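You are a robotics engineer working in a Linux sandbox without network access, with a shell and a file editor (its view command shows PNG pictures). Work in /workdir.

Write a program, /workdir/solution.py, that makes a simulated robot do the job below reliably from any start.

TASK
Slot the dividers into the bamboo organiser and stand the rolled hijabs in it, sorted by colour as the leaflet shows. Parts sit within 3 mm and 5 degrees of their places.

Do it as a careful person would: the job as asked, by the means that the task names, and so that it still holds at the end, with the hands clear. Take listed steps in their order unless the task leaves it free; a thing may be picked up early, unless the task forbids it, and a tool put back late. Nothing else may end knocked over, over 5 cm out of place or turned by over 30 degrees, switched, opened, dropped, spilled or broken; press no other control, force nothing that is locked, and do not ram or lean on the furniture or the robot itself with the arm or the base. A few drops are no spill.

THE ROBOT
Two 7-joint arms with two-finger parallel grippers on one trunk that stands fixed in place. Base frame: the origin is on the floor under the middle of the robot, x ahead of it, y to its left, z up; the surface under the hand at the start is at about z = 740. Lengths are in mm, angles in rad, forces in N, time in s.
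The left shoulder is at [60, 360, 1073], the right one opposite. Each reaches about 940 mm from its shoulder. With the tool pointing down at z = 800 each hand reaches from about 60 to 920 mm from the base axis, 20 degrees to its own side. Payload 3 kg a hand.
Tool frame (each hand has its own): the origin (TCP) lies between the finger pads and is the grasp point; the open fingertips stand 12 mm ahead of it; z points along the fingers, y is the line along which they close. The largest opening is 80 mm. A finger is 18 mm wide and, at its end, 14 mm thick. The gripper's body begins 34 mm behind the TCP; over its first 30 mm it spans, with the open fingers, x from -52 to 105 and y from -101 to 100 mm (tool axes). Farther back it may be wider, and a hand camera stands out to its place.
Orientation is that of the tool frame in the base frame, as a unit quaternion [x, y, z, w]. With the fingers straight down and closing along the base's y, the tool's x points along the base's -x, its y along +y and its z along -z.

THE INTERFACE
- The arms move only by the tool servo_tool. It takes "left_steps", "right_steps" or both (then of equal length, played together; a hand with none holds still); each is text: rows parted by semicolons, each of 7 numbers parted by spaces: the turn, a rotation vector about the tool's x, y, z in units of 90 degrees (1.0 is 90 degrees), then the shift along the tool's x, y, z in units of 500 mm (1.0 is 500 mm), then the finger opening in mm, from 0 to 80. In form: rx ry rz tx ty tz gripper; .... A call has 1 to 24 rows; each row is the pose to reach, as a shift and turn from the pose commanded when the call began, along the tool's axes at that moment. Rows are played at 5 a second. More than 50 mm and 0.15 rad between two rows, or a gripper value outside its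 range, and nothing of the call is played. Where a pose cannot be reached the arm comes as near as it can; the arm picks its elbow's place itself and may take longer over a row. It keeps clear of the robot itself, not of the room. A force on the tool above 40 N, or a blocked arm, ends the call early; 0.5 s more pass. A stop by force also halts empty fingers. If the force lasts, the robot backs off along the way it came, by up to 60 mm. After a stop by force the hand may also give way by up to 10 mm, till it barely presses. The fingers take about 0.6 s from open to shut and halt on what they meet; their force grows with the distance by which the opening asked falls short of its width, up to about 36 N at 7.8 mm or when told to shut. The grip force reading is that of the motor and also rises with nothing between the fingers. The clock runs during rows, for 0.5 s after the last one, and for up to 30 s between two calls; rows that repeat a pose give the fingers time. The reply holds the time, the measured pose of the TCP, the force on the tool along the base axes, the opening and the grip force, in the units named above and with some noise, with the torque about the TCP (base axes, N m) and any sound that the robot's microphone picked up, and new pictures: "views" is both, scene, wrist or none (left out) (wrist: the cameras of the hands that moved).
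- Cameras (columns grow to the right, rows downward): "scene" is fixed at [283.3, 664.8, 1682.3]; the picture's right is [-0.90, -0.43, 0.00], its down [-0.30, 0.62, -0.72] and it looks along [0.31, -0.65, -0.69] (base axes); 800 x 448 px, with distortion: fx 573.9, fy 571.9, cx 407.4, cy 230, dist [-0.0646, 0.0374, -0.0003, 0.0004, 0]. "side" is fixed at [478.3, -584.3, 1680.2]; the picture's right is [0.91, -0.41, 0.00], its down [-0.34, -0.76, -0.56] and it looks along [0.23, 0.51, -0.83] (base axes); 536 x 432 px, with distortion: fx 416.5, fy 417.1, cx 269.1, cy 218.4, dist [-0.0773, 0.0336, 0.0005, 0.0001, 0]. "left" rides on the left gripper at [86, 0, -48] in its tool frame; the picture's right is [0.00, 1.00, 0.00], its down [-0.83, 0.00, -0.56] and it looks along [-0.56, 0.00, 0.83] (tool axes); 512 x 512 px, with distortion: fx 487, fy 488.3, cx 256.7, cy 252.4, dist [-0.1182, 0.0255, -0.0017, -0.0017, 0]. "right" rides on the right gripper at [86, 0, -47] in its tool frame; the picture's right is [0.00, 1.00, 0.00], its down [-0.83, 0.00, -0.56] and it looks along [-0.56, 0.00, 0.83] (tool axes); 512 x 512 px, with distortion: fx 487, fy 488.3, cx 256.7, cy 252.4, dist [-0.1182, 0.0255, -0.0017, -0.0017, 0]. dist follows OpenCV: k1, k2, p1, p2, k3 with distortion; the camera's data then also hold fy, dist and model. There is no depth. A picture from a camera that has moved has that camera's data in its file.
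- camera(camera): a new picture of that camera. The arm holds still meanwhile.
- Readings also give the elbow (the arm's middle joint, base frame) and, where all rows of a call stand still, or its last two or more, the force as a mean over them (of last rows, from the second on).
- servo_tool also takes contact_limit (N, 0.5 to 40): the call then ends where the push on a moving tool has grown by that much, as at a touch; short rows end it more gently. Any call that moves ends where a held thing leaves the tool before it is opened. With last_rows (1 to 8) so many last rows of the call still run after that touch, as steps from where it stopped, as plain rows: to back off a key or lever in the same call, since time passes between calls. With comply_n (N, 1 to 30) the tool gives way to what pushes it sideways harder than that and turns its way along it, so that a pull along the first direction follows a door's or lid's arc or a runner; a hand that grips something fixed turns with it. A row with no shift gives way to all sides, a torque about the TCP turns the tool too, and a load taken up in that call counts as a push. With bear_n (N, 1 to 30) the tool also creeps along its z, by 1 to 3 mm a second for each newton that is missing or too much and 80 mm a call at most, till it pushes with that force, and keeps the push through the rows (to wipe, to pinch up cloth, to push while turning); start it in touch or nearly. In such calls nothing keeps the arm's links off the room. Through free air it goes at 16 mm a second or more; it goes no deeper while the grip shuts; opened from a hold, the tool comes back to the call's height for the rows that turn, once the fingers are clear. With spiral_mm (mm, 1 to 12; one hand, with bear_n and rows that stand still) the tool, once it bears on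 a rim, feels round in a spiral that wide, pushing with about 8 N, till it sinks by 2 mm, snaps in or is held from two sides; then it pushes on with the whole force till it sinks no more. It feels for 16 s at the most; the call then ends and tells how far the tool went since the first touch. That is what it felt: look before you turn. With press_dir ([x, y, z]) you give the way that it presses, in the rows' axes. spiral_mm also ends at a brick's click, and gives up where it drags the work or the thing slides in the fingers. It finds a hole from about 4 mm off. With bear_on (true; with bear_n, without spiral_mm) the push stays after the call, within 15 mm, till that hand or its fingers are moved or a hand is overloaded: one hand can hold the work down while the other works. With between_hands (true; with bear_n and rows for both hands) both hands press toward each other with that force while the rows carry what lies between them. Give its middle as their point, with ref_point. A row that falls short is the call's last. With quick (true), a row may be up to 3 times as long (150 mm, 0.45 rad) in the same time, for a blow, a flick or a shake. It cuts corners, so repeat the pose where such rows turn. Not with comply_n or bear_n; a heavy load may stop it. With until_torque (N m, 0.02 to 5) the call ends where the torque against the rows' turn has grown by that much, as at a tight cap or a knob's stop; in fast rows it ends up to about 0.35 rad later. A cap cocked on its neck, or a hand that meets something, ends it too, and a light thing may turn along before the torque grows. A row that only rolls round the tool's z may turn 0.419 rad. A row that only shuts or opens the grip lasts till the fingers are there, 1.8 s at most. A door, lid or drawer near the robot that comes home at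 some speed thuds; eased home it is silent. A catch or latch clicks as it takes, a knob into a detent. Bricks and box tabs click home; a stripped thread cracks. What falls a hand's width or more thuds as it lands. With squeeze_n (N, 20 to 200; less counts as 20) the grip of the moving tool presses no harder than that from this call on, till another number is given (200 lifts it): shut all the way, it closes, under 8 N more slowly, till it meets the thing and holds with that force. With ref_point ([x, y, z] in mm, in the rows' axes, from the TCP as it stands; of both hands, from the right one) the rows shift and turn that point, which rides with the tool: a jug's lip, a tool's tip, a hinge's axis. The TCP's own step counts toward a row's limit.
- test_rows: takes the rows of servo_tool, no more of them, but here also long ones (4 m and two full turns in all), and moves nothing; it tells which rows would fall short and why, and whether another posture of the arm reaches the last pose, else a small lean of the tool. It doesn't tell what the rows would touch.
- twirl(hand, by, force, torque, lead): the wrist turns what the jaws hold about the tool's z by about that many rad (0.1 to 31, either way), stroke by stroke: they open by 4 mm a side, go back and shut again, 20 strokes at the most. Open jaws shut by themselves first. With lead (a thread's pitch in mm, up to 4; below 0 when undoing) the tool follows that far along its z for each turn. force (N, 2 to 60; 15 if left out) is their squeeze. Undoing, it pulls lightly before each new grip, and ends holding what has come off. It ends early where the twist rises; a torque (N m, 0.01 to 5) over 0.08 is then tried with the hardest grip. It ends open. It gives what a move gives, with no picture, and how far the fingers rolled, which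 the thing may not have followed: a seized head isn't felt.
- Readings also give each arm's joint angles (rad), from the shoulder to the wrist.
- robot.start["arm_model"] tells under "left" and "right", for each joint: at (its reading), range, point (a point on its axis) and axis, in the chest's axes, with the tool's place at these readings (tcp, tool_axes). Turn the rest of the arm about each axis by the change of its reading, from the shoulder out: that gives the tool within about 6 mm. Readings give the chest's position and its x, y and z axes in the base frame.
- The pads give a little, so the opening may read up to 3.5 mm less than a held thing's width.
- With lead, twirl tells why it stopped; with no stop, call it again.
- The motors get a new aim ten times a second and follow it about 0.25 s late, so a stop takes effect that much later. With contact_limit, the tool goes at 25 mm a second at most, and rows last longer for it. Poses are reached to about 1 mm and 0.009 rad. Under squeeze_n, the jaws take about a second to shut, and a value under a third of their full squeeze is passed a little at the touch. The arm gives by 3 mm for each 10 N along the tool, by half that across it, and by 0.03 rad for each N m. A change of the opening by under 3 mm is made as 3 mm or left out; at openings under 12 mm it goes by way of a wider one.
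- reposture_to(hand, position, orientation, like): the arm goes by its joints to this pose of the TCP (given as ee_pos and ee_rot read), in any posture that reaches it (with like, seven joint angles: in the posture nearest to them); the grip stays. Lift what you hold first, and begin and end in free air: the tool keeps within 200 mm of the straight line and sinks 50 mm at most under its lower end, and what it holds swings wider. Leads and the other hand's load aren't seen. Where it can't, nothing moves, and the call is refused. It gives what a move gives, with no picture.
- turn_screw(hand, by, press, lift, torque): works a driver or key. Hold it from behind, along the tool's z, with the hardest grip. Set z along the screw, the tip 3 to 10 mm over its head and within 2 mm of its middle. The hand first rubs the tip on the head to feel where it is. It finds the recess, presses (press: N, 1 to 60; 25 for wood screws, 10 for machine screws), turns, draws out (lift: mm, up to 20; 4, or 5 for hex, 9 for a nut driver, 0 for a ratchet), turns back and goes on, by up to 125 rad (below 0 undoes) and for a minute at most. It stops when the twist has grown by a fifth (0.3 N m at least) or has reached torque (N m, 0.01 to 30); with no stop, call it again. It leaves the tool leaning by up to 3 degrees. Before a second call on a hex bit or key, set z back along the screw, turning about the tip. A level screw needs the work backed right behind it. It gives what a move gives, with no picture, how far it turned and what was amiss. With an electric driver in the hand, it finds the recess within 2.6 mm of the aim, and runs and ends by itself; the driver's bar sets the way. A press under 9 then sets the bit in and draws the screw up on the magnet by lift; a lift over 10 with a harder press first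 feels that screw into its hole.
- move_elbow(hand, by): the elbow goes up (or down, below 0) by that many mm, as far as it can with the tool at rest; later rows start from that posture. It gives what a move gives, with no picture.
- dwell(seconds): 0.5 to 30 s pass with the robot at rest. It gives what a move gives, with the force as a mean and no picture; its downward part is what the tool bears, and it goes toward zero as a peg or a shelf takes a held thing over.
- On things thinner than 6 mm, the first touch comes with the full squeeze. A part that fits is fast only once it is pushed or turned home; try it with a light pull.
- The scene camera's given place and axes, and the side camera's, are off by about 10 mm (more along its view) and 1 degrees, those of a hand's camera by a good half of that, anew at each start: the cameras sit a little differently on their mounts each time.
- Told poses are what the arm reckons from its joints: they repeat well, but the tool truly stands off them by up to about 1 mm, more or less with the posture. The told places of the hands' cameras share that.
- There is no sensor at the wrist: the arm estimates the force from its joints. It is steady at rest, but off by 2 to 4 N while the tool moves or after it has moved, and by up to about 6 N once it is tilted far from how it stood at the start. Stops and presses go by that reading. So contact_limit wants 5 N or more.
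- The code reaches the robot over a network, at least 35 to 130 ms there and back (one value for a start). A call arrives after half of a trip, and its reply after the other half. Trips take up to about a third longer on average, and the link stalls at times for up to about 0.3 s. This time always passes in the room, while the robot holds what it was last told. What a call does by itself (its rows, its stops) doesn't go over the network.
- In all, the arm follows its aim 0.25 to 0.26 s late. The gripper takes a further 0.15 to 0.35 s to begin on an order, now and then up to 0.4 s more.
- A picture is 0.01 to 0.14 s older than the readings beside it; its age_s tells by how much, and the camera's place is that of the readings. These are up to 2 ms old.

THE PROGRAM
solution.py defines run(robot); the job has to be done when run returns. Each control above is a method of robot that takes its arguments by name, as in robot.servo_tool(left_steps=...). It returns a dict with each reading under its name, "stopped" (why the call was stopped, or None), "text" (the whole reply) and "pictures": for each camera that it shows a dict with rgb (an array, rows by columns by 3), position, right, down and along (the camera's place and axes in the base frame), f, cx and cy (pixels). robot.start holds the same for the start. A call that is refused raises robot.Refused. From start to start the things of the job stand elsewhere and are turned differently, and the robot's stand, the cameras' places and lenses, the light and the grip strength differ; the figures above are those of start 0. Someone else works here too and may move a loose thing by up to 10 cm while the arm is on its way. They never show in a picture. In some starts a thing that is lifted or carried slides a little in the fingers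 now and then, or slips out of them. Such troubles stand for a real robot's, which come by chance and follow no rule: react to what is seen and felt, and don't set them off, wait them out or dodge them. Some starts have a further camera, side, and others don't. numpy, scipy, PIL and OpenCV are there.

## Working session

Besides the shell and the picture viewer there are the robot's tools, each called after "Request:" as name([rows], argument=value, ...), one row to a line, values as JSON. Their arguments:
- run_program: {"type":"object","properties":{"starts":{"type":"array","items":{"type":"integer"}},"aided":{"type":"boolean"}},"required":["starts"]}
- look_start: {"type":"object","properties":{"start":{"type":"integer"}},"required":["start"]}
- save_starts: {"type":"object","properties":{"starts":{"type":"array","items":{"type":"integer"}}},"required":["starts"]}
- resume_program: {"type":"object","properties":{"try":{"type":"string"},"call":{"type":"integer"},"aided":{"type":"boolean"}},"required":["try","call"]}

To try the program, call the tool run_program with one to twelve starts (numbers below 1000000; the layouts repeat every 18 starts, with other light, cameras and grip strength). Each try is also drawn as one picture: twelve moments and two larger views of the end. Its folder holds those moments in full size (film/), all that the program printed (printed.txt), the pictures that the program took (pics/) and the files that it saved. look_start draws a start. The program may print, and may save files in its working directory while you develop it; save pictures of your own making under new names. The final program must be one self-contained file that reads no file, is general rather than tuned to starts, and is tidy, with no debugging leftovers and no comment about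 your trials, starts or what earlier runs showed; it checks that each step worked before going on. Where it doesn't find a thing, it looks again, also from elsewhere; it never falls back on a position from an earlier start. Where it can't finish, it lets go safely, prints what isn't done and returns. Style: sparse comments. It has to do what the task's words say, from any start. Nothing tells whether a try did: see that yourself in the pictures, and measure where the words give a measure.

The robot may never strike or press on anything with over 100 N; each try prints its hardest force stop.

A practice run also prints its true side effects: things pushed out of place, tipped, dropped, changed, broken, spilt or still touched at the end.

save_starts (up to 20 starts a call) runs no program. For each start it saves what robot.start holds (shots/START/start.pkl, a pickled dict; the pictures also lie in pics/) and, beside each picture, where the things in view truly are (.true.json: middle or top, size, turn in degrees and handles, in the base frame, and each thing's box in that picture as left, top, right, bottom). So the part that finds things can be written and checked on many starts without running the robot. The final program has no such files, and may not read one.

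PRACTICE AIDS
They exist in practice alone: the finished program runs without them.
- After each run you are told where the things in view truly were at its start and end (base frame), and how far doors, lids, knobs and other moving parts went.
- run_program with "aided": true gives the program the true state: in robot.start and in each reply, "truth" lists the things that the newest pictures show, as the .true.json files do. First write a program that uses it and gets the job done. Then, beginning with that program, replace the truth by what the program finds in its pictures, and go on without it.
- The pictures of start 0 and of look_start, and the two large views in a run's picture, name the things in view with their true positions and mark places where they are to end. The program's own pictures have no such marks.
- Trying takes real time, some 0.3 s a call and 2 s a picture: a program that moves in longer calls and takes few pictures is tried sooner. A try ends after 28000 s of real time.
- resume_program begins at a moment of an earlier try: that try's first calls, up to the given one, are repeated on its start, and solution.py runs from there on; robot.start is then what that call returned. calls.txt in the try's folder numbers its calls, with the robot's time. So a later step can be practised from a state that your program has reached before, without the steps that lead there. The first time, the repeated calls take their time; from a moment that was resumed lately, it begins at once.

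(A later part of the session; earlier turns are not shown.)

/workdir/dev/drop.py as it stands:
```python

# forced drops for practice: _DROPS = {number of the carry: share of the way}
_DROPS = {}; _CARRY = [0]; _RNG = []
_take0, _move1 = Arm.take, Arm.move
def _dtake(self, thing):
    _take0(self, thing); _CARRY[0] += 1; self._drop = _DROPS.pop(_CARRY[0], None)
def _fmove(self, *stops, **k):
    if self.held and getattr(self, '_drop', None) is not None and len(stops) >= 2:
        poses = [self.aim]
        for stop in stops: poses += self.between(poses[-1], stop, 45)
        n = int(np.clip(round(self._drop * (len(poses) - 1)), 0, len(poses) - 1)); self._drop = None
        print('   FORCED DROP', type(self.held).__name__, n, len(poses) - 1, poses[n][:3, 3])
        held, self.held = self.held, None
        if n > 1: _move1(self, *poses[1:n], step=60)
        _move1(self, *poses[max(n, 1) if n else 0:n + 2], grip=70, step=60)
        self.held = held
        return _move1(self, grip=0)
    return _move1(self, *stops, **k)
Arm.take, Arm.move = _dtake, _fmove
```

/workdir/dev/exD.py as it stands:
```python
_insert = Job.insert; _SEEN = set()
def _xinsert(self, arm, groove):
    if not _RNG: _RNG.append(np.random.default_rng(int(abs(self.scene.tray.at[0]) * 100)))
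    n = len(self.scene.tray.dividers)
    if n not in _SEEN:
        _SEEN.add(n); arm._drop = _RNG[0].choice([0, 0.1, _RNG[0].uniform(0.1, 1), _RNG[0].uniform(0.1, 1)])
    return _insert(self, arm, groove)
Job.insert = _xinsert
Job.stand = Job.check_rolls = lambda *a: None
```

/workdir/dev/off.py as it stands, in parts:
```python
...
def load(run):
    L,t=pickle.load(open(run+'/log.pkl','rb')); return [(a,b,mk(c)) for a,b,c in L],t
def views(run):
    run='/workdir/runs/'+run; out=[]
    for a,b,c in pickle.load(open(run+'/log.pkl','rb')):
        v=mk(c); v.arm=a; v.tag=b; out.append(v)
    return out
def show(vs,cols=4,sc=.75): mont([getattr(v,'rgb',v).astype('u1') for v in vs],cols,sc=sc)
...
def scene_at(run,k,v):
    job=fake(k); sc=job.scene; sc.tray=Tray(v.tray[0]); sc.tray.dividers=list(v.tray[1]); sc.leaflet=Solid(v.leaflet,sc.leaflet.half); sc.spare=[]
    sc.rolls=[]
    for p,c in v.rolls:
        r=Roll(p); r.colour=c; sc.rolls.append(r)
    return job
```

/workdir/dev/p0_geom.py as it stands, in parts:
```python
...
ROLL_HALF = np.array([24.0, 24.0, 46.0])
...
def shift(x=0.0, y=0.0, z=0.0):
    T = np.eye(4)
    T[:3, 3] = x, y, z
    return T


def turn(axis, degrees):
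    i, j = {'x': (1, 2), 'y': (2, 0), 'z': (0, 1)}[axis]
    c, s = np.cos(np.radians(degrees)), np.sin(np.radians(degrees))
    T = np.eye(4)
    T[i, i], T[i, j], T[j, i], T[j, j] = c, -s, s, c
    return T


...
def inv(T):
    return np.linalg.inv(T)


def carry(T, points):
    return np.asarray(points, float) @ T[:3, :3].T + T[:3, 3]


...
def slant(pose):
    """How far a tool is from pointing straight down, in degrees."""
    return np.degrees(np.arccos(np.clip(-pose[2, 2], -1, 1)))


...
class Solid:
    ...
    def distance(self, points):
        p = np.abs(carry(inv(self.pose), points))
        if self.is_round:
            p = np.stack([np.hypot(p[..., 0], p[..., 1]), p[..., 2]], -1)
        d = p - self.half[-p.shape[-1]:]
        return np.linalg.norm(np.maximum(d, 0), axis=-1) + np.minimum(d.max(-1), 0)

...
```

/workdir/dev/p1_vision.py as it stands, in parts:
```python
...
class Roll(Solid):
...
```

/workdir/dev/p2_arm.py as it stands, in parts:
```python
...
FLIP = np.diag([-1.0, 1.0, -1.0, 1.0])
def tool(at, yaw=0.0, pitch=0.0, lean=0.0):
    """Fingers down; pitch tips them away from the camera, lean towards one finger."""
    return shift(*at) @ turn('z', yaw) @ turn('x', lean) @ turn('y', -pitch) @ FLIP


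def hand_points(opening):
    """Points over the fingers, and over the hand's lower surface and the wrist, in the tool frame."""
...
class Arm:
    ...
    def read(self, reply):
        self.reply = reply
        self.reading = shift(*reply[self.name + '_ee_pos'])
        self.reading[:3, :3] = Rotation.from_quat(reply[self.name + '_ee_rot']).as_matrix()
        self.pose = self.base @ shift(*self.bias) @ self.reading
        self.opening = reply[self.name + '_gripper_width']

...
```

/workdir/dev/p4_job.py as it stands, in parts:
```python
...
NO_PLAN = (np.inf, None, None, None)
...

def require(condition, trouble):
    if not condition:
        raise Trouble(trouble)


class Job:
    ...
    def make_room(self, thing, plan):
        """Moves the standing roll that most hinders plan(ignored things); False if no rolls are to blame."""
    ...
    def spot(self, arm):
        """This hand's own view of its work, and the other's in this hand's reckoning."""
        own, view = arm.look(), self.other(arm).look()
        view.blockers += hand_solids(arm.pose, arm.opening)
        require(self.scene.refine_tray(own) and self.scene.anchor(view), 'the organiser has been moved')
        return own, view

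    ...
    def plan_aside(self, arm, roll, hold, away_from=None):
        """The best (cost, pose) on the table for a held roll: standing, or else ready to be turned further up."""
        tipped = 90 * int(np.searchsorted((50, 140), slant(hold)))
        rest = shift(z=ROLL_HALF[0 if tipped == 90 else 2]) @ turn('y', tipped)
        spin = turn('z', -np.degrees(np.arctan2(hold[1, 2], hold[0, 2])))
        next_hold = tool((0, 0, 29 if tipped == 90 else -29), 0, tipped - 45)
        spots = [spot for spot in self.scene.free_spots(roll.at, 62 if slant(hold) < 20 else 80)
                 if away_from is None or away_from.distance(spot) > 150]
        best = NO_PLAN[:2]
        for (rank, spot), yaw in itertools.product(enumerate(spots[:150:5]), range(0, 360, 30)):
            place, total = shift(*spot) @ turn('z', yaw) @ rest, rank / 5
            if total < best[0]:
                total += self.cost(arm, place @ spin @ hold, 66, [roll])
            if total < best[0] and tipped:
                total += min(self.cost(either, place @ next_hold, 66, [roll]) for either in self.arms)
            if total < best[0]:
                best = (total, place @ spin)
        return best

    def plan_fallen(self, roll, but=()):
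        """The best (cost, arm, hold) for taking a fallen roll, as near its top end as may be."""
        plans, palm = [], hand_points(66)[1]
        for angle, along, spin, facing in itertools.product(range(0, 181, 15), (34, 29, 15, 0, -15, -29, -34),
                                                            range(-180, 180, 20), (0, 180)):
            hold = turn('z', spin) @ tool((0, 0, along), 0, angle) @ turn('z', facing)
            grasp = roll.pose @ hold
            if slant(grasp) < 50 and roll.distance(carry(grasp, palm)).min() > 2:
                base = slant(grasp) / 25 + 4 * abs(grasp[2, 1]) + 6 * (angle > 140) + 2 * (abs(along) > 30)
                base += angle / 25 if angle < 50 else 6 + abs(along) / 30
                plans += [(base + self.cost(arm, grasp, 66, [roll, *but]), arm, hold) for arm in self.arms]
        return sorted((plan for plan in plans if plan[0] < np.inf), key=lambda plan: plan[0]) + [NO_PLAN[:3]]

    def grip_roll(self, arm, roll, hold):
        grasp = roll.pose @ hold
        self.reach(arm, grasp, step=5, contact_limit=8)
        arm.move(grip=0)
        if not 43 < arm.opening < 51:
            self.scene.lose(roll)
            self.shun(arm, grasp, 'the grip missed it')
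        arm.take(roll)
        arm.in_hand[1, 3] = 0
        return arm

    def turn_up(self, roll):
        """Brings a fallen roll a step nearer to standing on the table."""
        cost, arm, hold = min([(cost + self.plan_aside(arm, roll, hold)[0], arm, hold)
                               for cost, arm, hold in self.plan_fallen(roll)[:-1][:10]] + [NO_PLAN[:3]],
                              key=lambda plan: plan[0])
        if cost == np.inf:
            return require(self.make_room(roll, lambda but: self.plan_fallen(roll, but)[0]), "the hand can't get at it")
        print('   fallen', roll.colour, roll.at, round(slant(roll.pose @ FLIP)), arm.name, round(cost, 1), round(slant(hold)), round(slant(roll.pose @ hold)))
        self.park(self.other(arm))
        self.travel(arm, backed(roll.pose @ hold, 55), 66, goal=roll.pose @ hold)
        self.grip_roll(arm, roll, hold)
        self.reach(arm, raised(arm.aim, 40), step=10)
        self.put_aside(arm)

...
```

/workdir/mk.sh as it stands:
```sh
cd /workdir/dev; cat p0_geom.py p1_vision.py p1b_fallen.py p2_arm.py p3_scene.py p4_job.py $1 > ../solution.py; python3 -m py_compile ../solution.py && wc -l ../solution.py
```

View /workdir/pics/a.png

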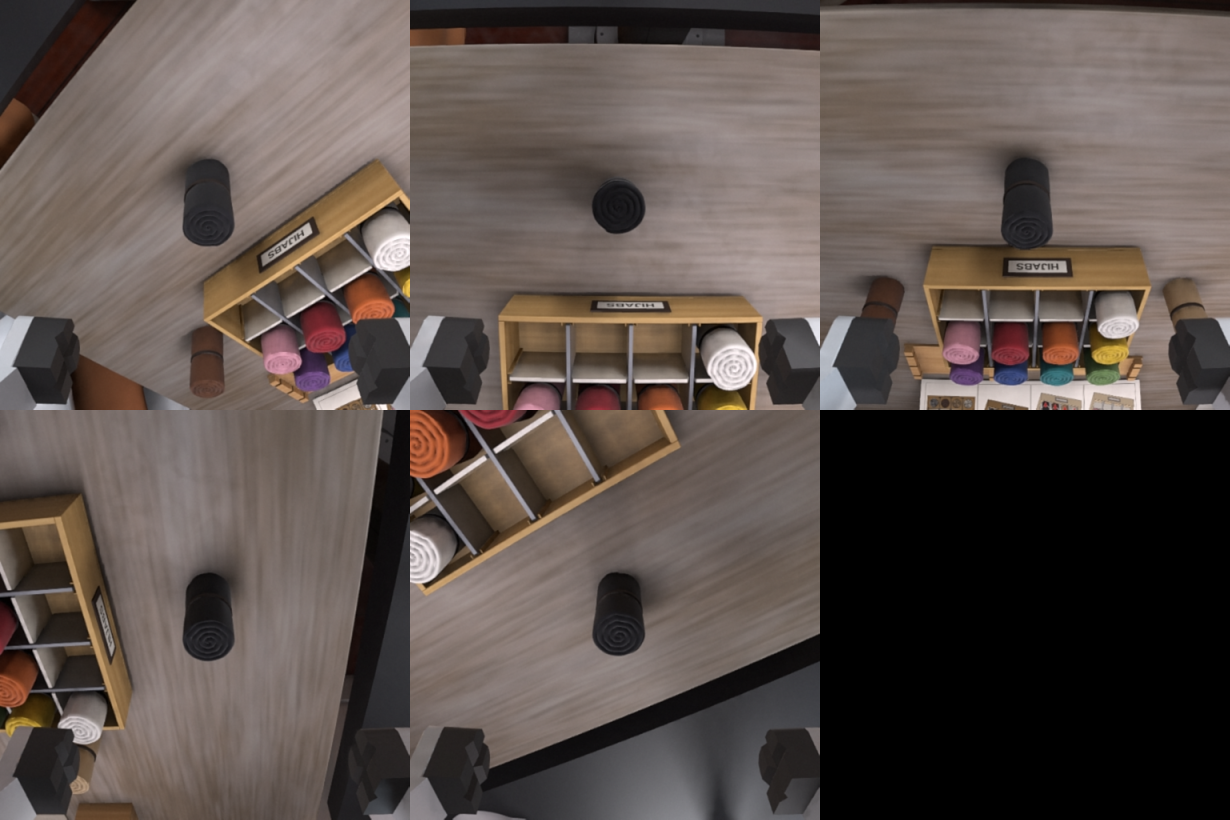

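```bash
cd /workdir; python3 - <<'E'
p='dev/p4_job.py'; s=open(p).read()
def rep(a,b,cnt=1):
    global s
    assert s.count(a)==cnt,(a,s.count(a)); s=s.replace(a,b)
rep('''def require(condition''','''def resting(hold):
    """How a roll in this hold can be put on the table: the angle it is tipped by, and its pose over the spot."""
    tipped = 90 * int(np.searchsorted((50, 140), slant(hold)))
    return tipped, shift(z=ROLL_HALF[0 if tipped == 90 else 2]) @ turn('y', tipped)


def fallen_holds(roll):
    """Ways to hold a fallen roll from which it can be put down, each with its drawback."""
    fingers, body = hand_points(66)
    holds = []
    for angle, along, facing in itertools.product(range(0, 181, 15), (34, 29, 15, 0, -15, -29, -34), (0, 180)):
        hold = tool((0, 0, along), 0, angle) @ turn('z', facing)
        if (Roll(inv(hold)).distance(body).min() > 2
                and carry(resting(hold)[1] @ hold, np.vstack([fingers, body]))[:, 2].min() > 4):
            drawback = angle / 25 if angle < 50 else 6 + abs(along) / 30 + 6 * (angle > 140)
            holds += [(drawback + 2 * (abs(along) > 30), turn('z', spin) @ hold) for spin in range(0, 360, 20)]
    return [(drawback, hold) for drawback, hold in holds if slant(roll.pose @ hold) < 50]


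def require(condition''')
rep('''        tipped = 90 * int(np.searchsorted((50, 140), slant(hold)))
        rest = shift(z=ROLL_HALF[0 if tipped == 90 else 2]) @ turn('y', tipped)
        spin =''','''        tipped, rest = resting(hold)
        spin =''')
a=s.index('    def plan_fallen('); b=s.index('    def grip_roll(')
s=s[:a]+'''    def plan_fallen(self, roll, but=()):
        """The best (cost, arm, hold) for taking a fallen roll and putting it down nearer to standing."""
        plans = []
        for arm, (drawback, hold) in itertools.product(self.arms, fallen_holds(roll)):
            grasp = roll.pose @ hold
            cost = drawback + slant(grasp) / 25 + 4 * abs(grasp[2, 1]) + self.cost(arm, grasp, 66, [roll, *but])
            plans.append((cost, arm, hold))
        plans.sort(key=lambda plan: plan[0])
        return next((plan for plan in plans[:30] if plan[0] < np.inf
                     and (but or self.plan_aside(plan[1], roll, plan[2])[0] < np.inf)), NO_PLAN[:3])

'''+s[b:]
a=s.index('        cost, arm, hold = min([(cost + self.plan_aside'); b=s.index("        print('   fallen'")
s=s[:a]+'''        cost, arm, hold = self.plan_fallen(roll)
        if arm is None:
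            return require(self.make_room(roll, lambda but: self.plan_fallen(roll, but)), "the hand can't get at it")
'''+s[b:]
open(p,'w').write(s)
E
cat > dev/t21.py <<'E'
exec(open('dev/off.py').read())
for run,k,col,pose in (('019_start3',3,'yellow',0),('019_start11',11,'yellow',0),('019_start12',12,'black',0),('020_start11',11,'black',shift(370,-80,786)@turn('y',180))):
    V=views(run); idx=[i for i,v in enumerate(V) if v.tag=='view'][-5:]
    job=scene_at(run,k,V[idx[-1]]); sc=job.scene
    sc.rolls=[r for r in sc.rolls if r.colour not in (col,None)]
    roll=Roll(pickle.load(open(f'/tmp/roll{k}.pkl','rb')) if np.ndim(pose)==0 else pose); sc.lying=[roll]
    for step in range(4):
        t=time.time(); c,a,h=job.plan_fallen(roll); t1=time.time()-t
        place=job.plan_aside(a,roll,h)[1]
        print(k,round(c,1),a.name,'hold',round(slant(h)),'grasp',round(slant(roll.pose@h)),'place',place[:3,3],round(slant(place@FLIP)),round(t1,1),round(time.time()-t,1))
        roll.pose=place
        if place[2,2]>.9: break
E
python3 dev/t21.py; sh mk.sh "dbg.py drop.py exD.py"
```

```text
3 8.1 left hold 90 grasp 0 place [430.  60. 764.] 90 1.7 2.4
3 5.8 right hold 45 grasp 45 place [450. 180. 786.] 0 2.1 2.2
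11 11.8 left hold 105 grasp 16 place [370. -40. 764.] 90 1.9 2.7
11 5.8 right hold 45 grasp 45 place [ 550. -300.  786.] 0 2.1 2.4
12 15.1 left hold 135 grasp 43 place [350. -40. 764.] 90 3.2 4.8
12 5.5 right hold 45 grasp 45 place [390. 100. 786.] 0 1.3 1.6
11 9.9 left hold 135 grasp 45 place [350.  40. 764.] 90 2.4 3.5
11 5.6 right hold 45 grasp 45 place [ 390. -100.  786.] 0 1.2 1.5
1967 ../solution.py
```

Request:
run_program(starts=[2,7,10], aided=true)

```text
start 2: the program ran to its end; ended at 702 s after 367 calls; force stops 0; side effects: none; picture: runs/021_start2/film.png
truly, at the start (base frame, mm): bamboo organiser middle [574.0, -75.0, 772.0], turned -88.0 degrees; long divider middle [783.0, 59.0, 775.0], turned -89.0 degrees; long divider middle [818.0, 60.0, 775.0], turned -89.0 degrees; short divider middle [742.0, -210.0, 775.0], turned -90.0 degrees; short divider middle [777.0, -210.0, 775.0], turned -90.0 degrees; short divider middle [812.0, -210.0, 775.0], turned -90.0 degrees; rolled hijab middle [575.0, -278.0, 786.0], turned -133.0 degrees; rolled hijab middle [410.0, 74.0, 786.0], turned -175.0 degrees; rolled hijab middle [574.0, -422.0, 786.0], turned 85.0 degrees; rolled hijab middle [610.0, 231.0, 786.0], turned -176.0 degrees; rolled hijab middle [705.0, 163.0, 786.0], turned 56.0 degrees; rolled hijab middle [497.0, -395.0, 786.0], turned -79.0 degrees; rolled hijab middle [750.0, 249.0, 786.0], turned -85.0 degrees; rolled hijab middle [733.0, -358.0, 786.0], turned 59.0 degrees; rolled hijab middle [494.0, -302.0, 786.0], turned -5.0 degrees; rolled hijab middle [492.0, 157.0, 786.0], turned 140.0 degrees
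truly, at the end (base frame, mm): bamboo organiser middle [574.0, -74.0, 772.0], turned -88.0 degrees; long divider middle [606.0, -73.0, 774.0], turned -88.0 degrees; long divider middle [543.0, -76.0, 774.0], turned -88.0 degrees; short divider middle [571.0, -10.0, 774.0], turned -177.0 degrees; short divider middle [575.0, -74.0, 774.0], turned -178.0 degrees; short divider middle [577.0, -138.0, 774.0], turned 2.0 degrees; rolled hijab middle [575.0, -278.0, 786.0], turned -133.0 degrees; rolled hijab middle [410.0, 74.0, 786.0], turned -175.0 degrees; rolled hijab middle [574.0, -422.0, 786.0], turned 85.0 degrees; rolled hijab middle [610.0, 231.0, 786.0], turned -176.0 degrees; rolled hijab middle [705.0, 163.0, 786.0], turned 56.0 degrees; rolled hijab middle [497.0, -395.0, 786.0], turned -79.0 degrees; rolled hijab middle [750.0, 249.0, 786.0], turned -85.0 degrees; rolled hijab middle [733.0, -358.0, 786.0], turned 59.0 degrees; rolled hijab middle [494.0, -302.0, 786.0], turned -5.0 degrees; rolled hijab middle [492.0, 157.0, 786.0], turned 140.0 degrees
  NOTE slot (False,) it slipped out of the fingers
  NOTE slot (False,) it slipped out of the fingers
  NOTE slot (False,) it slipped out of the fingers
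  NOTE slot (False,) the grip missed it
END 698.5 702.0

start 7: the program ran to its end; ended at 675 s after 344 calls; force stops 0; side effects: none; picture: runs/021_start7/film.png
truly, at the start (base frame, mm): bamboo organiser middle [553.0, -100.0, 772.0], turned 6.0 degrees; long divider middle [762.0, 73.0, 775.0], turned -87.0 degrees; long divider middle [797.0, 75.0, 775.0], turned -87.0 degrees; short divider middle [737.0, -262.0, 775.0], turned -86.0 degrees; short divider middle [772.0, -259.0, 775.0], turned -86.0 degrees; short divider middle [807.0, -256.0, 775.0], turned -86.0 degrees; rolled hijab middle [530.0, -325.0, 786.0], turned -56.0 degrees; rolled hijab middle [395.0, 77.0, 786.0], turned -85.0 degrees; rolled hijab middle [579.0, -446.0, 786.0], turned -34.0 degrees; rolled hijab middle [613.0, 163.0, 786.0], turned -179.0 degrees; rolled hijab middle [687.0, 70.0, 786.0], turned 44.0 degrees; rolled hijab middle [478.0, -450.0, 786.0], turned -70.0 degrees; rolled hijab middle [699.0, 177.0, 786.0], turned -93.0 degrees; rolled hijab middle [740.0, -450.0, 786.0], turned -42.0 degrees; rolled hijab middle [378.0, -325.0, 786.0], turned -106.0 degrees; rolled hijab middle [522.0, 169.0, 786.0], turned 123.0 degrees
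truly, at the end (base frame, mm): bamboo organiser middle [552.0, -100.0, 772.0], turned 6.0 degrees; long divider middle [549.0, -67.0, 774.0], turned 6.0 degrees; long divider middle [556.0, -130.0, 774.0], turned 6.0 degrees; short divider middle [488.0, -105.0, 774.0], turned -84.0 degrees; short divider middle [552.0, -98.0, 774.0], turned -84.0 degrees; short divider middle [616.0, -91.0, 774.0], turned 96.0 degrees; rolled hijab middle [530.0, -325.0, 786.0], turned -56.0 degrees; rolled hijab middle [395.0, 77.0, 786.0], turned -85.0 degrees; rolled hijab middle [579.0, -446.0, 786.0], turned -34.0 degrees; rolled hijab middle [613.0, 163.0, 786.0], turned -179.0 degrees; rolled hijab middle [687.0, 70.0, 786.0], turned 44.0 degrees; rolled hijab middle [478.0, -450.0, 786.0], turned -70.0 degrees; rolled hijab middle [699.0, 177.0, 786.0], turned -93.0 degrees; rolled hijab middle [740.0, -450.0, 786.0], turned -42.0 degrees; rolled hijab middle [378.0, -325.0, 786.0], turned -106.0 degrees; rolled hijab middle [522.0, 169.0, 786.0], turned 123.0 degrees
  NOTE slot (True,) it slipped out of the fingers
  NOTE slot (False,) it slipped out of the fingers
  NOTE slot (False,) it slipped out of the fingers
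  NOTE slot (False,) it slipped out of the fingers
END 672.9 675.1

start 10: the program ran to its end; ended at 1235 s after 499 calls; force stops 0; side effects: none; picture: runs/021_start10/film.png
truly, at the start (base frame, mm): bamboo organiser middle [656.0, 36.0, 772.0], turned -89.0 degrees; long divider middle [817.0, 142.0, 775.0], turned -93.0 degrees; long divider middle [852.0, 140.0, 775.0], turned -93.0 degrees; short divider middle [798.0, -95.0, 775.0], turned -93.0 degrees; short divider middle [833.0, -97.0, 775.0], turned -93.0 degrees; short divider middle [868.0, -99.0, 775.0], turned -93.0 degrees; rolled hijab middle [659.0, -149.0, 786.0], turned -2.0 degrees; rolled hijab middle [518.0, 257.0, 786.0], turned -121.0 degrees; rolled hijab middle [621.0, -294.0, 786.0], turned -58.0 degrees; rolled hijab middle [620.0, 393.0, 786.0], turned -115.0 degrees; rolled hijab middle [745.0, 247.0, 786.0], turned -125.0 degrees; rolled hijab middle [436.0, -264.0, 786.0], turned -129.0 degrees; rolled hijab middle [784.0, 386.0, 786.0], turned -81.0 degrees; rolled hijab middle [708.0, -233.0, 786.0], turned 5.0 degrees; rolled hijab middle [566.0, -209.0, 786.0], turned -54.0 degrees; rolled hijab middle [522.0, 346.0, 786.0], turned -26.0 degrees
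truly, at the end (base frame, mm): bamboo organiser middle [654.0, 37.0, 772.0], turned -89.0 degrees; long divider middle [687.0, 38.0, 774.0], turned -89.0 degrees; long divider middle [622.0, 35.0, 774.0], turned -89.0 degrees; short divider middle [780.0, -95.0, 778.0], turned -93.0 degrees; short divider middle [833.0, -97.0, 775.0], turned -93.0 degrees; short divider middle [868.0, -99.0, 775.0], turned -93.0 degrees; rolled hijab middle [488.0, -81.0, 786.0], turned -39.0 degrees; rolled hijab middle [518.0, 257.0, 786.0], turned -121.0 degrees; rolled hijab middle [621.0, -294.0, 786.0], turned -58.0 degrees; rolled hijab middle [620.0, 393.0, 786.0], turned -115.0 degrees; rolled hijab middle [738.0, 249.0, 786.0], turned -128.0 degrees; rolled hijab middle [436.0, -264.0, 786.0], turned -129.0 degrees; rolled hijab middle [784.0, 386.0, 786.0], turned -81.0 degrees; rolled hijab middle [708.0, -233.0, 786.0], turned 5.0 degrees; rolled hijab middle [566.0, -209.0, 786.0], turned -54.0 degrees; rolled hijab middle [522.0, 346.0, 786.0], turned -26.0 degrees
  NOTE slot (False,) the right hand was held up
  NOTE slot (False,) the right hand was held up
Not done: slotting divider 3, slotting divider 4, slotting divider 5, standing the green hijab, standing the teal hijab, standing the blue hijab, standing the purple hijab, standing the yellow hijab, standing the orange hijab, standing the red hijab, standing the pink hijab, standing the white hijab, stEND 1235.2 1227.3
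```

```bash
cd /workdir; cat > dev/e.sh <<'E'
for r in "$@"; do echo == $r; grep -v ' look ' /workdir/runs/$r/dbg.txt | grep -v -E '^   (hold|off|entry|ERR|check)' | sed 's/stopped in row.*as asked;.*got/touch/' | cut -c1-170 | uniq -c | sed 's/^ *1 //' ; done
E
sh dev/e.sh 021_start2 021_start7 021_start10 | grep -v "seated 0.[0-5]"
```

```text
== 021_start2
   hover left 0.95 104 16.0 0
   FORCED DROP Divider 1 9 [781.8  74.4 868.1]
  NOTE slot (True,) it slipped out of the fingers
   hover left 0.68 104 16.0 0
   seated 0.97 224 [0.  0.1 0.5 0.  0.  0.2]
   hover left 0.99 144 16.0 -12
   FORCED DROP Divider 10 11 [541.5 -59.3 912. ]
  NOTE slot (True,) it slipped out of the fingers
   hover left 0.83 90 16.0 0
   seated 0.94 204 [0.  0.2 0.3 0.  0.  0.1]
   hover right 1.0 66 0.0 0
   FORCED DROP Divider 0 19 [ 740.8 -210.   822.6]
  NOTE slot (False,) it slipped out of the fingers
   hover right 1.0 66 0.0 0
   seated 0.99 120 [0.  0.  0.  0.  0.1 0.4]
   hover right 1.0 66 0.0 0
   FORCED DROP Divider 0 19 [ 776.7 -209.5  822.9]
  NOTE slot (False,) it slipped out of the fingers
   hover right 0.91 66 0.0 0
   seated 0.99 122 [0.  0.6 0.3 0.  0.1 0.1]
   hover right 1.0 66 0.0 -9
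   FORCED DROP Divider 2 19 [ 799.7 -209.8  912.2]
  NOTE slot (False,) it slipped out of the fingers
  !! call 294 right _fmove stopped: touch [ 759.4 -128.1  776.3] [-0.4, -2.0, 0.3] 70.0  [0.405, 1.073, -0.145, 1.136, 0.192, 1.063, -1.356]
  NOTE slot (False,) the grip missed it
  !! call 316 right _fmove stopped: touch [410.9 -99.6 815.4] [1.0, -0.4, -0.4] 47.3  [1.075, 0.251, -0.382, 2.595, 0.302, 0.316, -0.105]
   hover left 0.76 46 -62.0 0
   seated 0.99 104 [0.  0.4 0.1 0.  0.1 0. ]
== 021_start7
   hover left 0.83 102 48.0 0
   FORCED DROP Divider 16 19 [607.6 -48.1 912. ]
  NOTE slot (True,) it slipped out of the fingers
  !! call 76 right _fmove stopped: touch [684.5 -24.  819.8] [-1.5, -1.3, 0.2] 69.9  [0.799, 0.773, -0.314, 1.735, 0.244, 0.429, 0.126]
   hover left 0.56 102 -48.0 0
   seated 0.9 236 [0.  0.2 0.2 0.  0.3 0.1]
   hover left 0.88 102 48.0 0
   FORCED DROP Divider 0 22 [792.1 122.8 823. ]
  NOTE slot (True,) it slipped out of the fingers
   hover left 1.0 118 48.0 0
   seated 0.9 230 [0.  0.8 0.6 0.  0.1 0. ]
   hover right 0.8 70 0.0 0
   FORCED DROP Divider 0 12 [ 735.1 -260.7  821.9]
  NOTE slot (False,) it slipped out of the fingers
   hover right 0.87 70 0.0 0
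   seated 0.95 124 [0.  0.5 0.3 0.  0.  0.1]
   hover right 0.8 70 0.0 0
   FORCED DROP Divider 1 11 [ 770.2 -258.2  867.5]
  NOTE slot (False,) it slipped out of the fingers
   hover left 0.73 70 62.0 0
   seated 0.98 130 [0.  0.5 0.8 0.  0.1 0. ]
   hover right 0.91 70 0.0 -9
   FORCED DROP Divider 0 9 [ 792.8 -256.7  823.4]
  NOTE slot (False,) it slipped out of the fingers
   hover left 0.79 56 62.0 0
   seated 0.99 136 [0.  0.4 1.  0.  0.  0.1]
== 021_start10
   hover left 0.64 100 16.0 0
   FORCED DROP Divider 4 7 [755.1 105.8 912.6]
  NOTE slot (True,) it slipped out of the fingers
   hover left 0.45 76 -80.0 -3
  NOTE slot (True,) it has been moved
   hover left 0.42 76 -80.0 -3
  NOTE slot (True,) it has been moved
   hover left 0.39 76 -80.0 -12
  NOTE slot (True,) it has been moved
   hover left 0.45 76 -80.0 -3
  NOTE slot (True,) it has been moved
   hover left 0.49 76 -80.0 -3
   seated 0.97 238 [0.  0.1 0.6 0.  0.1 0. ]
   hover left 0.73 98 32.0 -9
   FORCED DROP Divider 9 9 [624.1  68.3 890. ]
  NOTE slot (True,) it slipped out of the fingers
   seated 0.85 604 [0.  0.7 0.5 0.  0.1 0. ]
   hover right 0.99 72 0.0 0
   FORCED DROP Divider 2 19 [800.4 -96.3 882.5]
  NOTE slot (False,) it slipped out of the fingers
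  !! call 261 right _fmove stopped: touch [489.7  19.4 815.1] [0.1, 0.6, -1.3] 47.4  [0.417, 0.51, 0.297, 2.128, -0.291, 0.541, 0.541]
  !! call 282 right _fmove stopped: touch [489.5 -81.  814.8] [0.8, -0.5, -1.2] 46.8  [0.391, 0.372, 0.171, 2.351, -0.159, 0.431, 0.042]
  !! call 299 right _fmove stopped: None [ 531.  -212.1 1047.8] [2.5, -0.3, -0.8] 79.7 ['right hand out of reach, approached as far as the arm can: row 7 (row 7: the arm 
  NOTE slot (False,) the right hand was held up
  !! call 300 left _fmove stopped: None [ 711.7 -138.6  848.8] [-0.6, -0.4, 0.0] 80.0 ['left hand out of reach, approached as far as the arm can: row 1 (row 1: the arm wo
  !! call 301 left _fmove stopped: None [ 711.7 -138.3  850.1] [-0.5, -0.1, -0.5] 80.0 ['left hand out of reach, approached as far as the arm can: row 1 (row 1: the arm w
   seated 0.71 73 [0.  1.6 6.4 0.  0.4 0. ]
  !! call 330 right _fmove stopped: None [ 532.4 -211.3 1048. ] [1.5, 0.1, -2.0] 79.7 ['right hand out of reach, approached as far as the arm can: row 7 (row 7: the arm w
  NOTE slot (False,) the right hand was held up
  !! call 331 left _fmove stopped: None [ 712.6 -139.4  851.4] [-0.9, -0.6, 0.0] 80.0 ['left hand out of reach, approached as far as the arm can: row 1 (row 1: the arm wo
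  !! call 332 left _fmove stopped: None [ 712.1 -139.3  898.2] [-0.9, -0.9, -1.1] 80.0 ['left hand out of reach, approached as far as the arm can: row 3 (row 3: the arm w
  !! call 361 right _fmove stopped: None [ 532.9 -211.3 1047.2] [1.2, 0.3, -0.2] 79.7 ['right hand out of reach, approached as far as the arm can: row 7 (row 7: the arm w
  NOTE slot (False,) the right hand was held up
  !! call 362 left _fmove stopped: None [ 712.3 -139.9  850.9] [-0.6, -1.3, 1.9] 80.0 ['left hand out of reach, approached as far as the arm can: row 1 (row 1: the arm wo
  !! call 363 left _fmove stopped: None [ 711.5 -140.2  897. ] [-1.2, -1.6, 0.3] 80.0 ['left hand out of reach, approached as far as the arm can: row 3 (row 3: the arm wo
  !! call 394 right _fmove stopped: None [ 531.8 -208.6 1048.9] [1.0, -1.8, -1.8] 79.7 ['right hand out of reach, approached as far as the arm can: row 7 (row 7: the arm 
  NOTE slot (False,) the right hand was held up
  !! call 395 left _fmove stopped: None [ 712.  -139.2  850.2] [-0.8, -1.6, 0.4] 80.0 ['left hand out of reach, approached as far as the arm can: row 1 (row 1: the arm wo
  !! call 396 left _fmove stopped: None [ 712.  -138.9  897.6] [-0.8, -1.0, -1.0] 80.0 ['left hand out of reach, approached as far as the arm can: row 3 (row 3: the arm w
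  !! call 426 right _fmove stopped: None [ 532.1 -208.7 1047.3] [1.2, 1.2, -0.4] 79.7 ['right hand out of reach, approached as far as the arm can: row 7 (row 7: the arm w
  NOTE slot (False,) the right hand was held up
  !! call 427 left _fmove stopped: None [ 712.5 -139.1  849.6] [0.5, -1.5, -0.2] 80.0 ['left hand out of reach, approached as far as the arm can: row 1 (row 1: the arm wo
  !! call 428 left _fmove stopped: None [ 712.5 -138.7  897.4] [-1.1, -1.5, 0.7] 80.0 ['left hand out of reach, approached as far as the arm can: row 4 (row 4: the arm wo
  !! call 459 right _fmove stopped: None [ 532.1 -208.3 1048.5] [-0.6, 0.3, -1.8] 79.7 ['right hand out of reach, approached as far as the arm can: row 7 (row 7: the arm 
  NOTE slot (False,) the right hand was held up
  !! call 460 left _fmove stopped: None [ 713.8 -139.6  851.2] [0.3, -1.6, -0.2] 80.0 ['left hand out of reach, approached as far as the arm can: row 1 (row 1: the arm wo
  !! call 461 left _fmove stopped: None [ 713.7 -139.5  900.6] [-0.1, -1.9, -1.0] 80.0 ['left hand out of reach, approached as far as the arm can: row 3 (row 3: the arm w
   seated 0.62 73 [0.  0.6 4.3 0.  1.1 0. ]
  !! call 490 right _fmove stopped: None [ 533.  -209.5 1047.1] [1.0, 1.1, -1.3] 79.7 ['right hand out of reach, approached as far as the arm can: row 7 (row 7: the arm w
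  NOTE slot (False,) the right hand was held up
Not done: slotting divider 3, slotting divider 4, slotting divider 5, standing the green hijab, standing the teal hijab, standing the blue hijab, standing the purple hija
  !! call 491 left _fmove stopped: None [ 712.9 -138.5  850.4] [-0.2, -2.1, 1.2] 80.0 ['left hand out of reach, approached as far as the arm can: row 1 (row 1: the arm wo
  !! call 492 left _fmove stopped: None [ 712.9 -138.3  898. ] [-1.4, -0.6, -0.5] 80.0 ['left hand out of reach, approached as far as the arm can: row 3 (row 3: the arm w
  !! call 493 left _fmove stopped: None [ 712.9 -138.5  897.9] [-1.3, -0.6, -0.4] 80.0 ['left hand out of reach, approached as far as the arm can: row 1 (row 1: the arm w
  NOTE retire () the left hand was held up
  !! call 494 left _fmove stopped: None [ 712.9 -138.4  897.9] [-1.2, -0.6, -0.4] 80.0 ['left hand out of reach, approached as far as the arm can: row 1 (row 1: the arm w
  !! call 495 left _fmove stopped: None [ 712.9 -138.5  897.9] [-1.1, -0.7, -0.3] 80.0 ['left hand out of reach, approached as far as the arm can: row 1 (row 1: the arm w
```

```bash
cd /workdir; grep -E "call (299|300|301|493) " runs/021_start10/dbg.txt | cut -c1-520; sed -n '296,303p' runs/021_start10/calls.txt | cut -c1-200; grep -n -B3 "hover" runs/021_start10/dbg.txt | grep pinch; grep -B8 "call 299" runs/021_start10/dbg.txt | cut -c1-100; ls runs/021_start10/film
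```

```text
  !! call 299 right _fmove stopped: None [ 531.  -212.1 1047.8] [2.5, -0.3, -0.8] 79.7 ['right hand out of reach, approached as far as the arm can: row 7 (row 7: the arm would meet the other arm; short by 12.0 mm and 0.017 rad)', "right joints allow a turn about the tool's z of: [0.0, -1.745]"] [0.435, -0.225, -0.136, 2.436, 0.03, 0.747, -0.312]
  !! call 300 left _fmove stopped: None [ 711.7 -138.6  848.8] [-0.6, -0.4, 0.0] 80.0 ['left hand out of reach, approached as far as the arm can: row 1 (row 1: the arm would meet the other arm; short by 11.0 mm and 0.0 rad)', "left joints allow a turn about the tool's z of: [3.665, -2.094]"] [0.684, 0.962, -0.023, 1.318, -1.138, 0.452, 0.016]
  !! call 301 left _fmove stopped: None [ 711.7 -138.3  850.1] [-0.5, -0.1, -0.5] 80.0 ['left hand out of reach, approached as far as the arm can: row 1 (row 1: the arm would meet the other arm; short by 16.0 mm and 0.0 rad)', "left joints allow a turn about the tool's z of: [3.665, -1.745]"] [0.684, 0.958, -0.021, 1.318, -1.138, 0.454, 0.016]
  !! call 493 left _fmove stopped: None [ 712.9 -138.5  897.9] [-1.3, -0.6, -0.4] 80.0 ['left hand out of reach, approached as far as the arm can: row 1 (row 1: the arm would meet the other arm; short by 26.0 mm and 0.0 rad)', "left joints allow a turn about the tool's z of: [3.491, -2.094]"] [0.422, 0.911, 0.368, 1.335, -1.33, 0.639, -0.045]
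296 704.5 s servo_tool
297 704.6 s camera
298 709.5 s servo_tool
299 711.7 s servo_tool
300 712.5 s servo_tool
301 713.3 s servo_tool
302 715.6 s servo_tool
303 720.4 s servo_tool
21-  #20 look left call 48 pinch [ 0.1  1.1  0.3  0.9 -0.3  1.2 -1.3]
33-  #28 look left call 76 pinch [ 0.2  0.7 -0.   2.  -0.5 -0.2 -0.9]
44-  #36 look left call 97 pinch [ 0.2  0.7 -0.   2.  -0.4 -0.2 -1.1]
55-  #44 look left call 118 pinch [ 0.2  0.6  0.1  2.   0.2  0.1 -1.6]
66-  #52 look left call 139 pinch [ 0.2  0.7  0.1  2.1  0.  -0.2 -1.5]
77-  #60 look left call 161 pinch [ 0.2  0.7 -0.   2.  -0.3 -0.2 -1.2]
96-  #71 look left call 189 pinch [ 0.1  1.1  0.2  0.9 -0.2  1.  -1.3]
110-  #81 look right call 221 pinch [ 0.2  1.   0.3  1.  -0.3  1.2 -1.1]
  #99 look right call 277 fetch_roll [ 0.2  0.5  0.2  1.9 -0.1  0.8 -0.9]
  !! call 282 right _fmove stopped: stopped in row 14 (right hand): the force on the tool changed by
  #100 look right call 286 view [ 0.5 -0.   0.4  2.2  0.   1.   1.9]
  #101 look right call 288 view [0.3 0.2 0.2 1.8 0.2 1.6 0.5]
  #102 look right call 290 view [ 0.4 -0.6  0.3  2.7  0.2  0.9  0.3]
  #103 look right call 292 view [ 0.5 -0.3 -0.1  2.4 -0.   1.  -1.1]
  #104 look right call 294 view [ 0.6  0.  -0.1  2.1 -0.1  1.  -2.1]
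  #105 look left call 297 view [0.3 0.7 0.2 1.  0.2 1.7 0.7]
  !! call 299 right _fmove stopped: None [ 531.  -212.1 1047.8] [2.5, -0.3, -0.8] 79.7 ['right hand 
00_0s.png
01_37s.png
02_61s.png
03_106s.png
04_158s.png
05_272s.png
06_352s.png
07_526s.png
08_675s.png
09_929s.png
10_1095s.png
11_1235s.png
```

View /workdir/runs/021_start10/film.png

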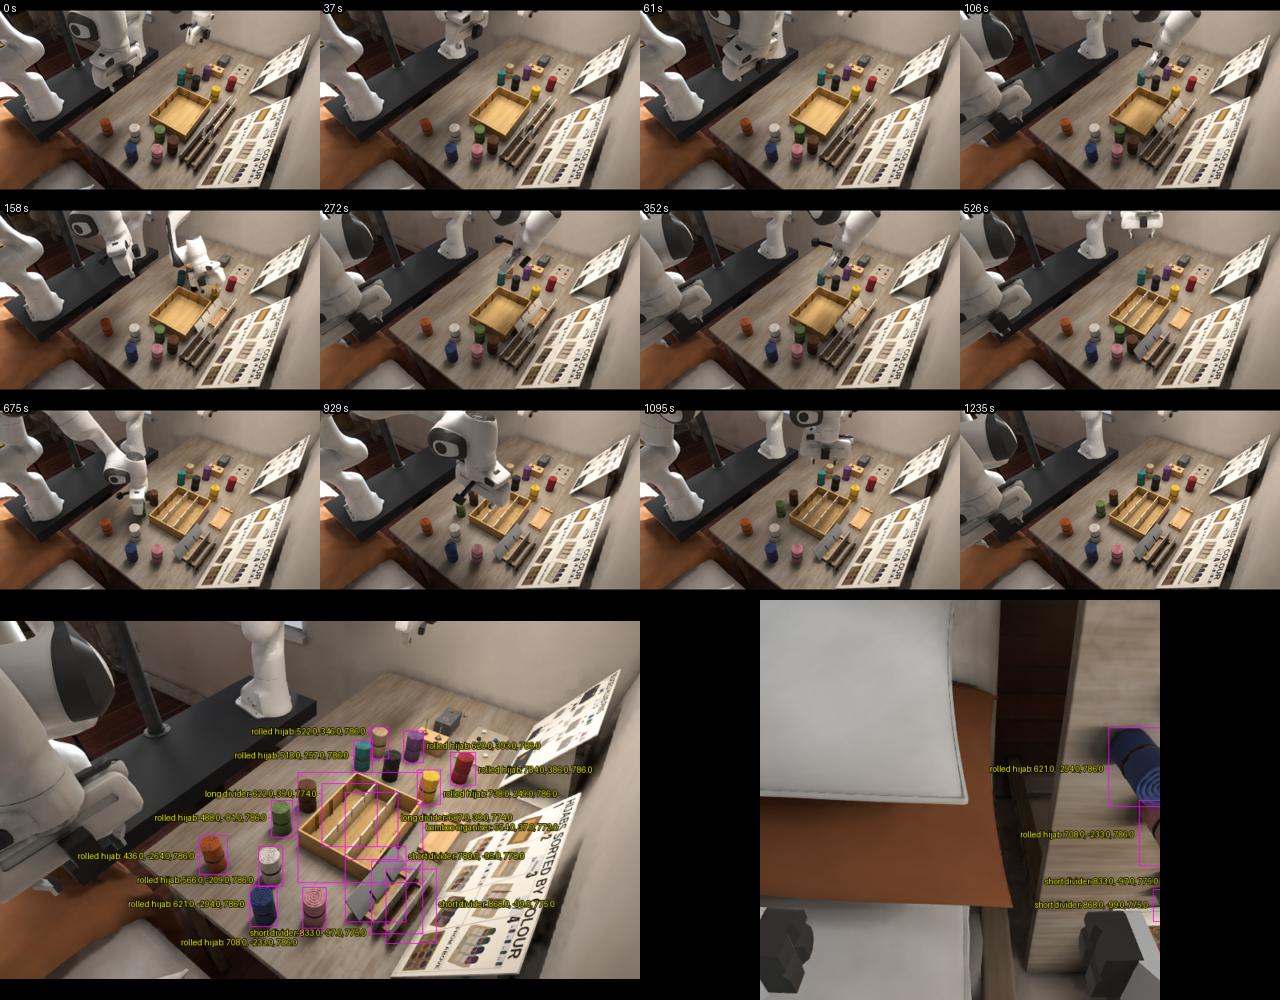

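```bash
cd /workdir; python3 - <<'E'
exec(open('/workdir/dev/off.py').read())
V=views('021_start10'); 
for i in (28,44): print([(t['name'],t['centre'],t.get('yaw')) for t in V[i].truth if 'long' in t['name']], V[i].tool[:3,3], slant(V[i].tool))
show([V[i] for i in (23,24,28,44,60,71)],3,.8)
E
```

```text
[('long divider', [782.0, 113.0, 764.0], -92.0), ('long divider', [853.0, 140.0, 775.0], -93.0)] [727.39 193.95 843.23] 35.047496487424645
[('long divider', [782.0, 113.0, 764.0], -92.0), ('long divider', [853.0, 140.0, 775.0], -93.0)] [726.79 195.14 842.92] 26.579143550879024
```

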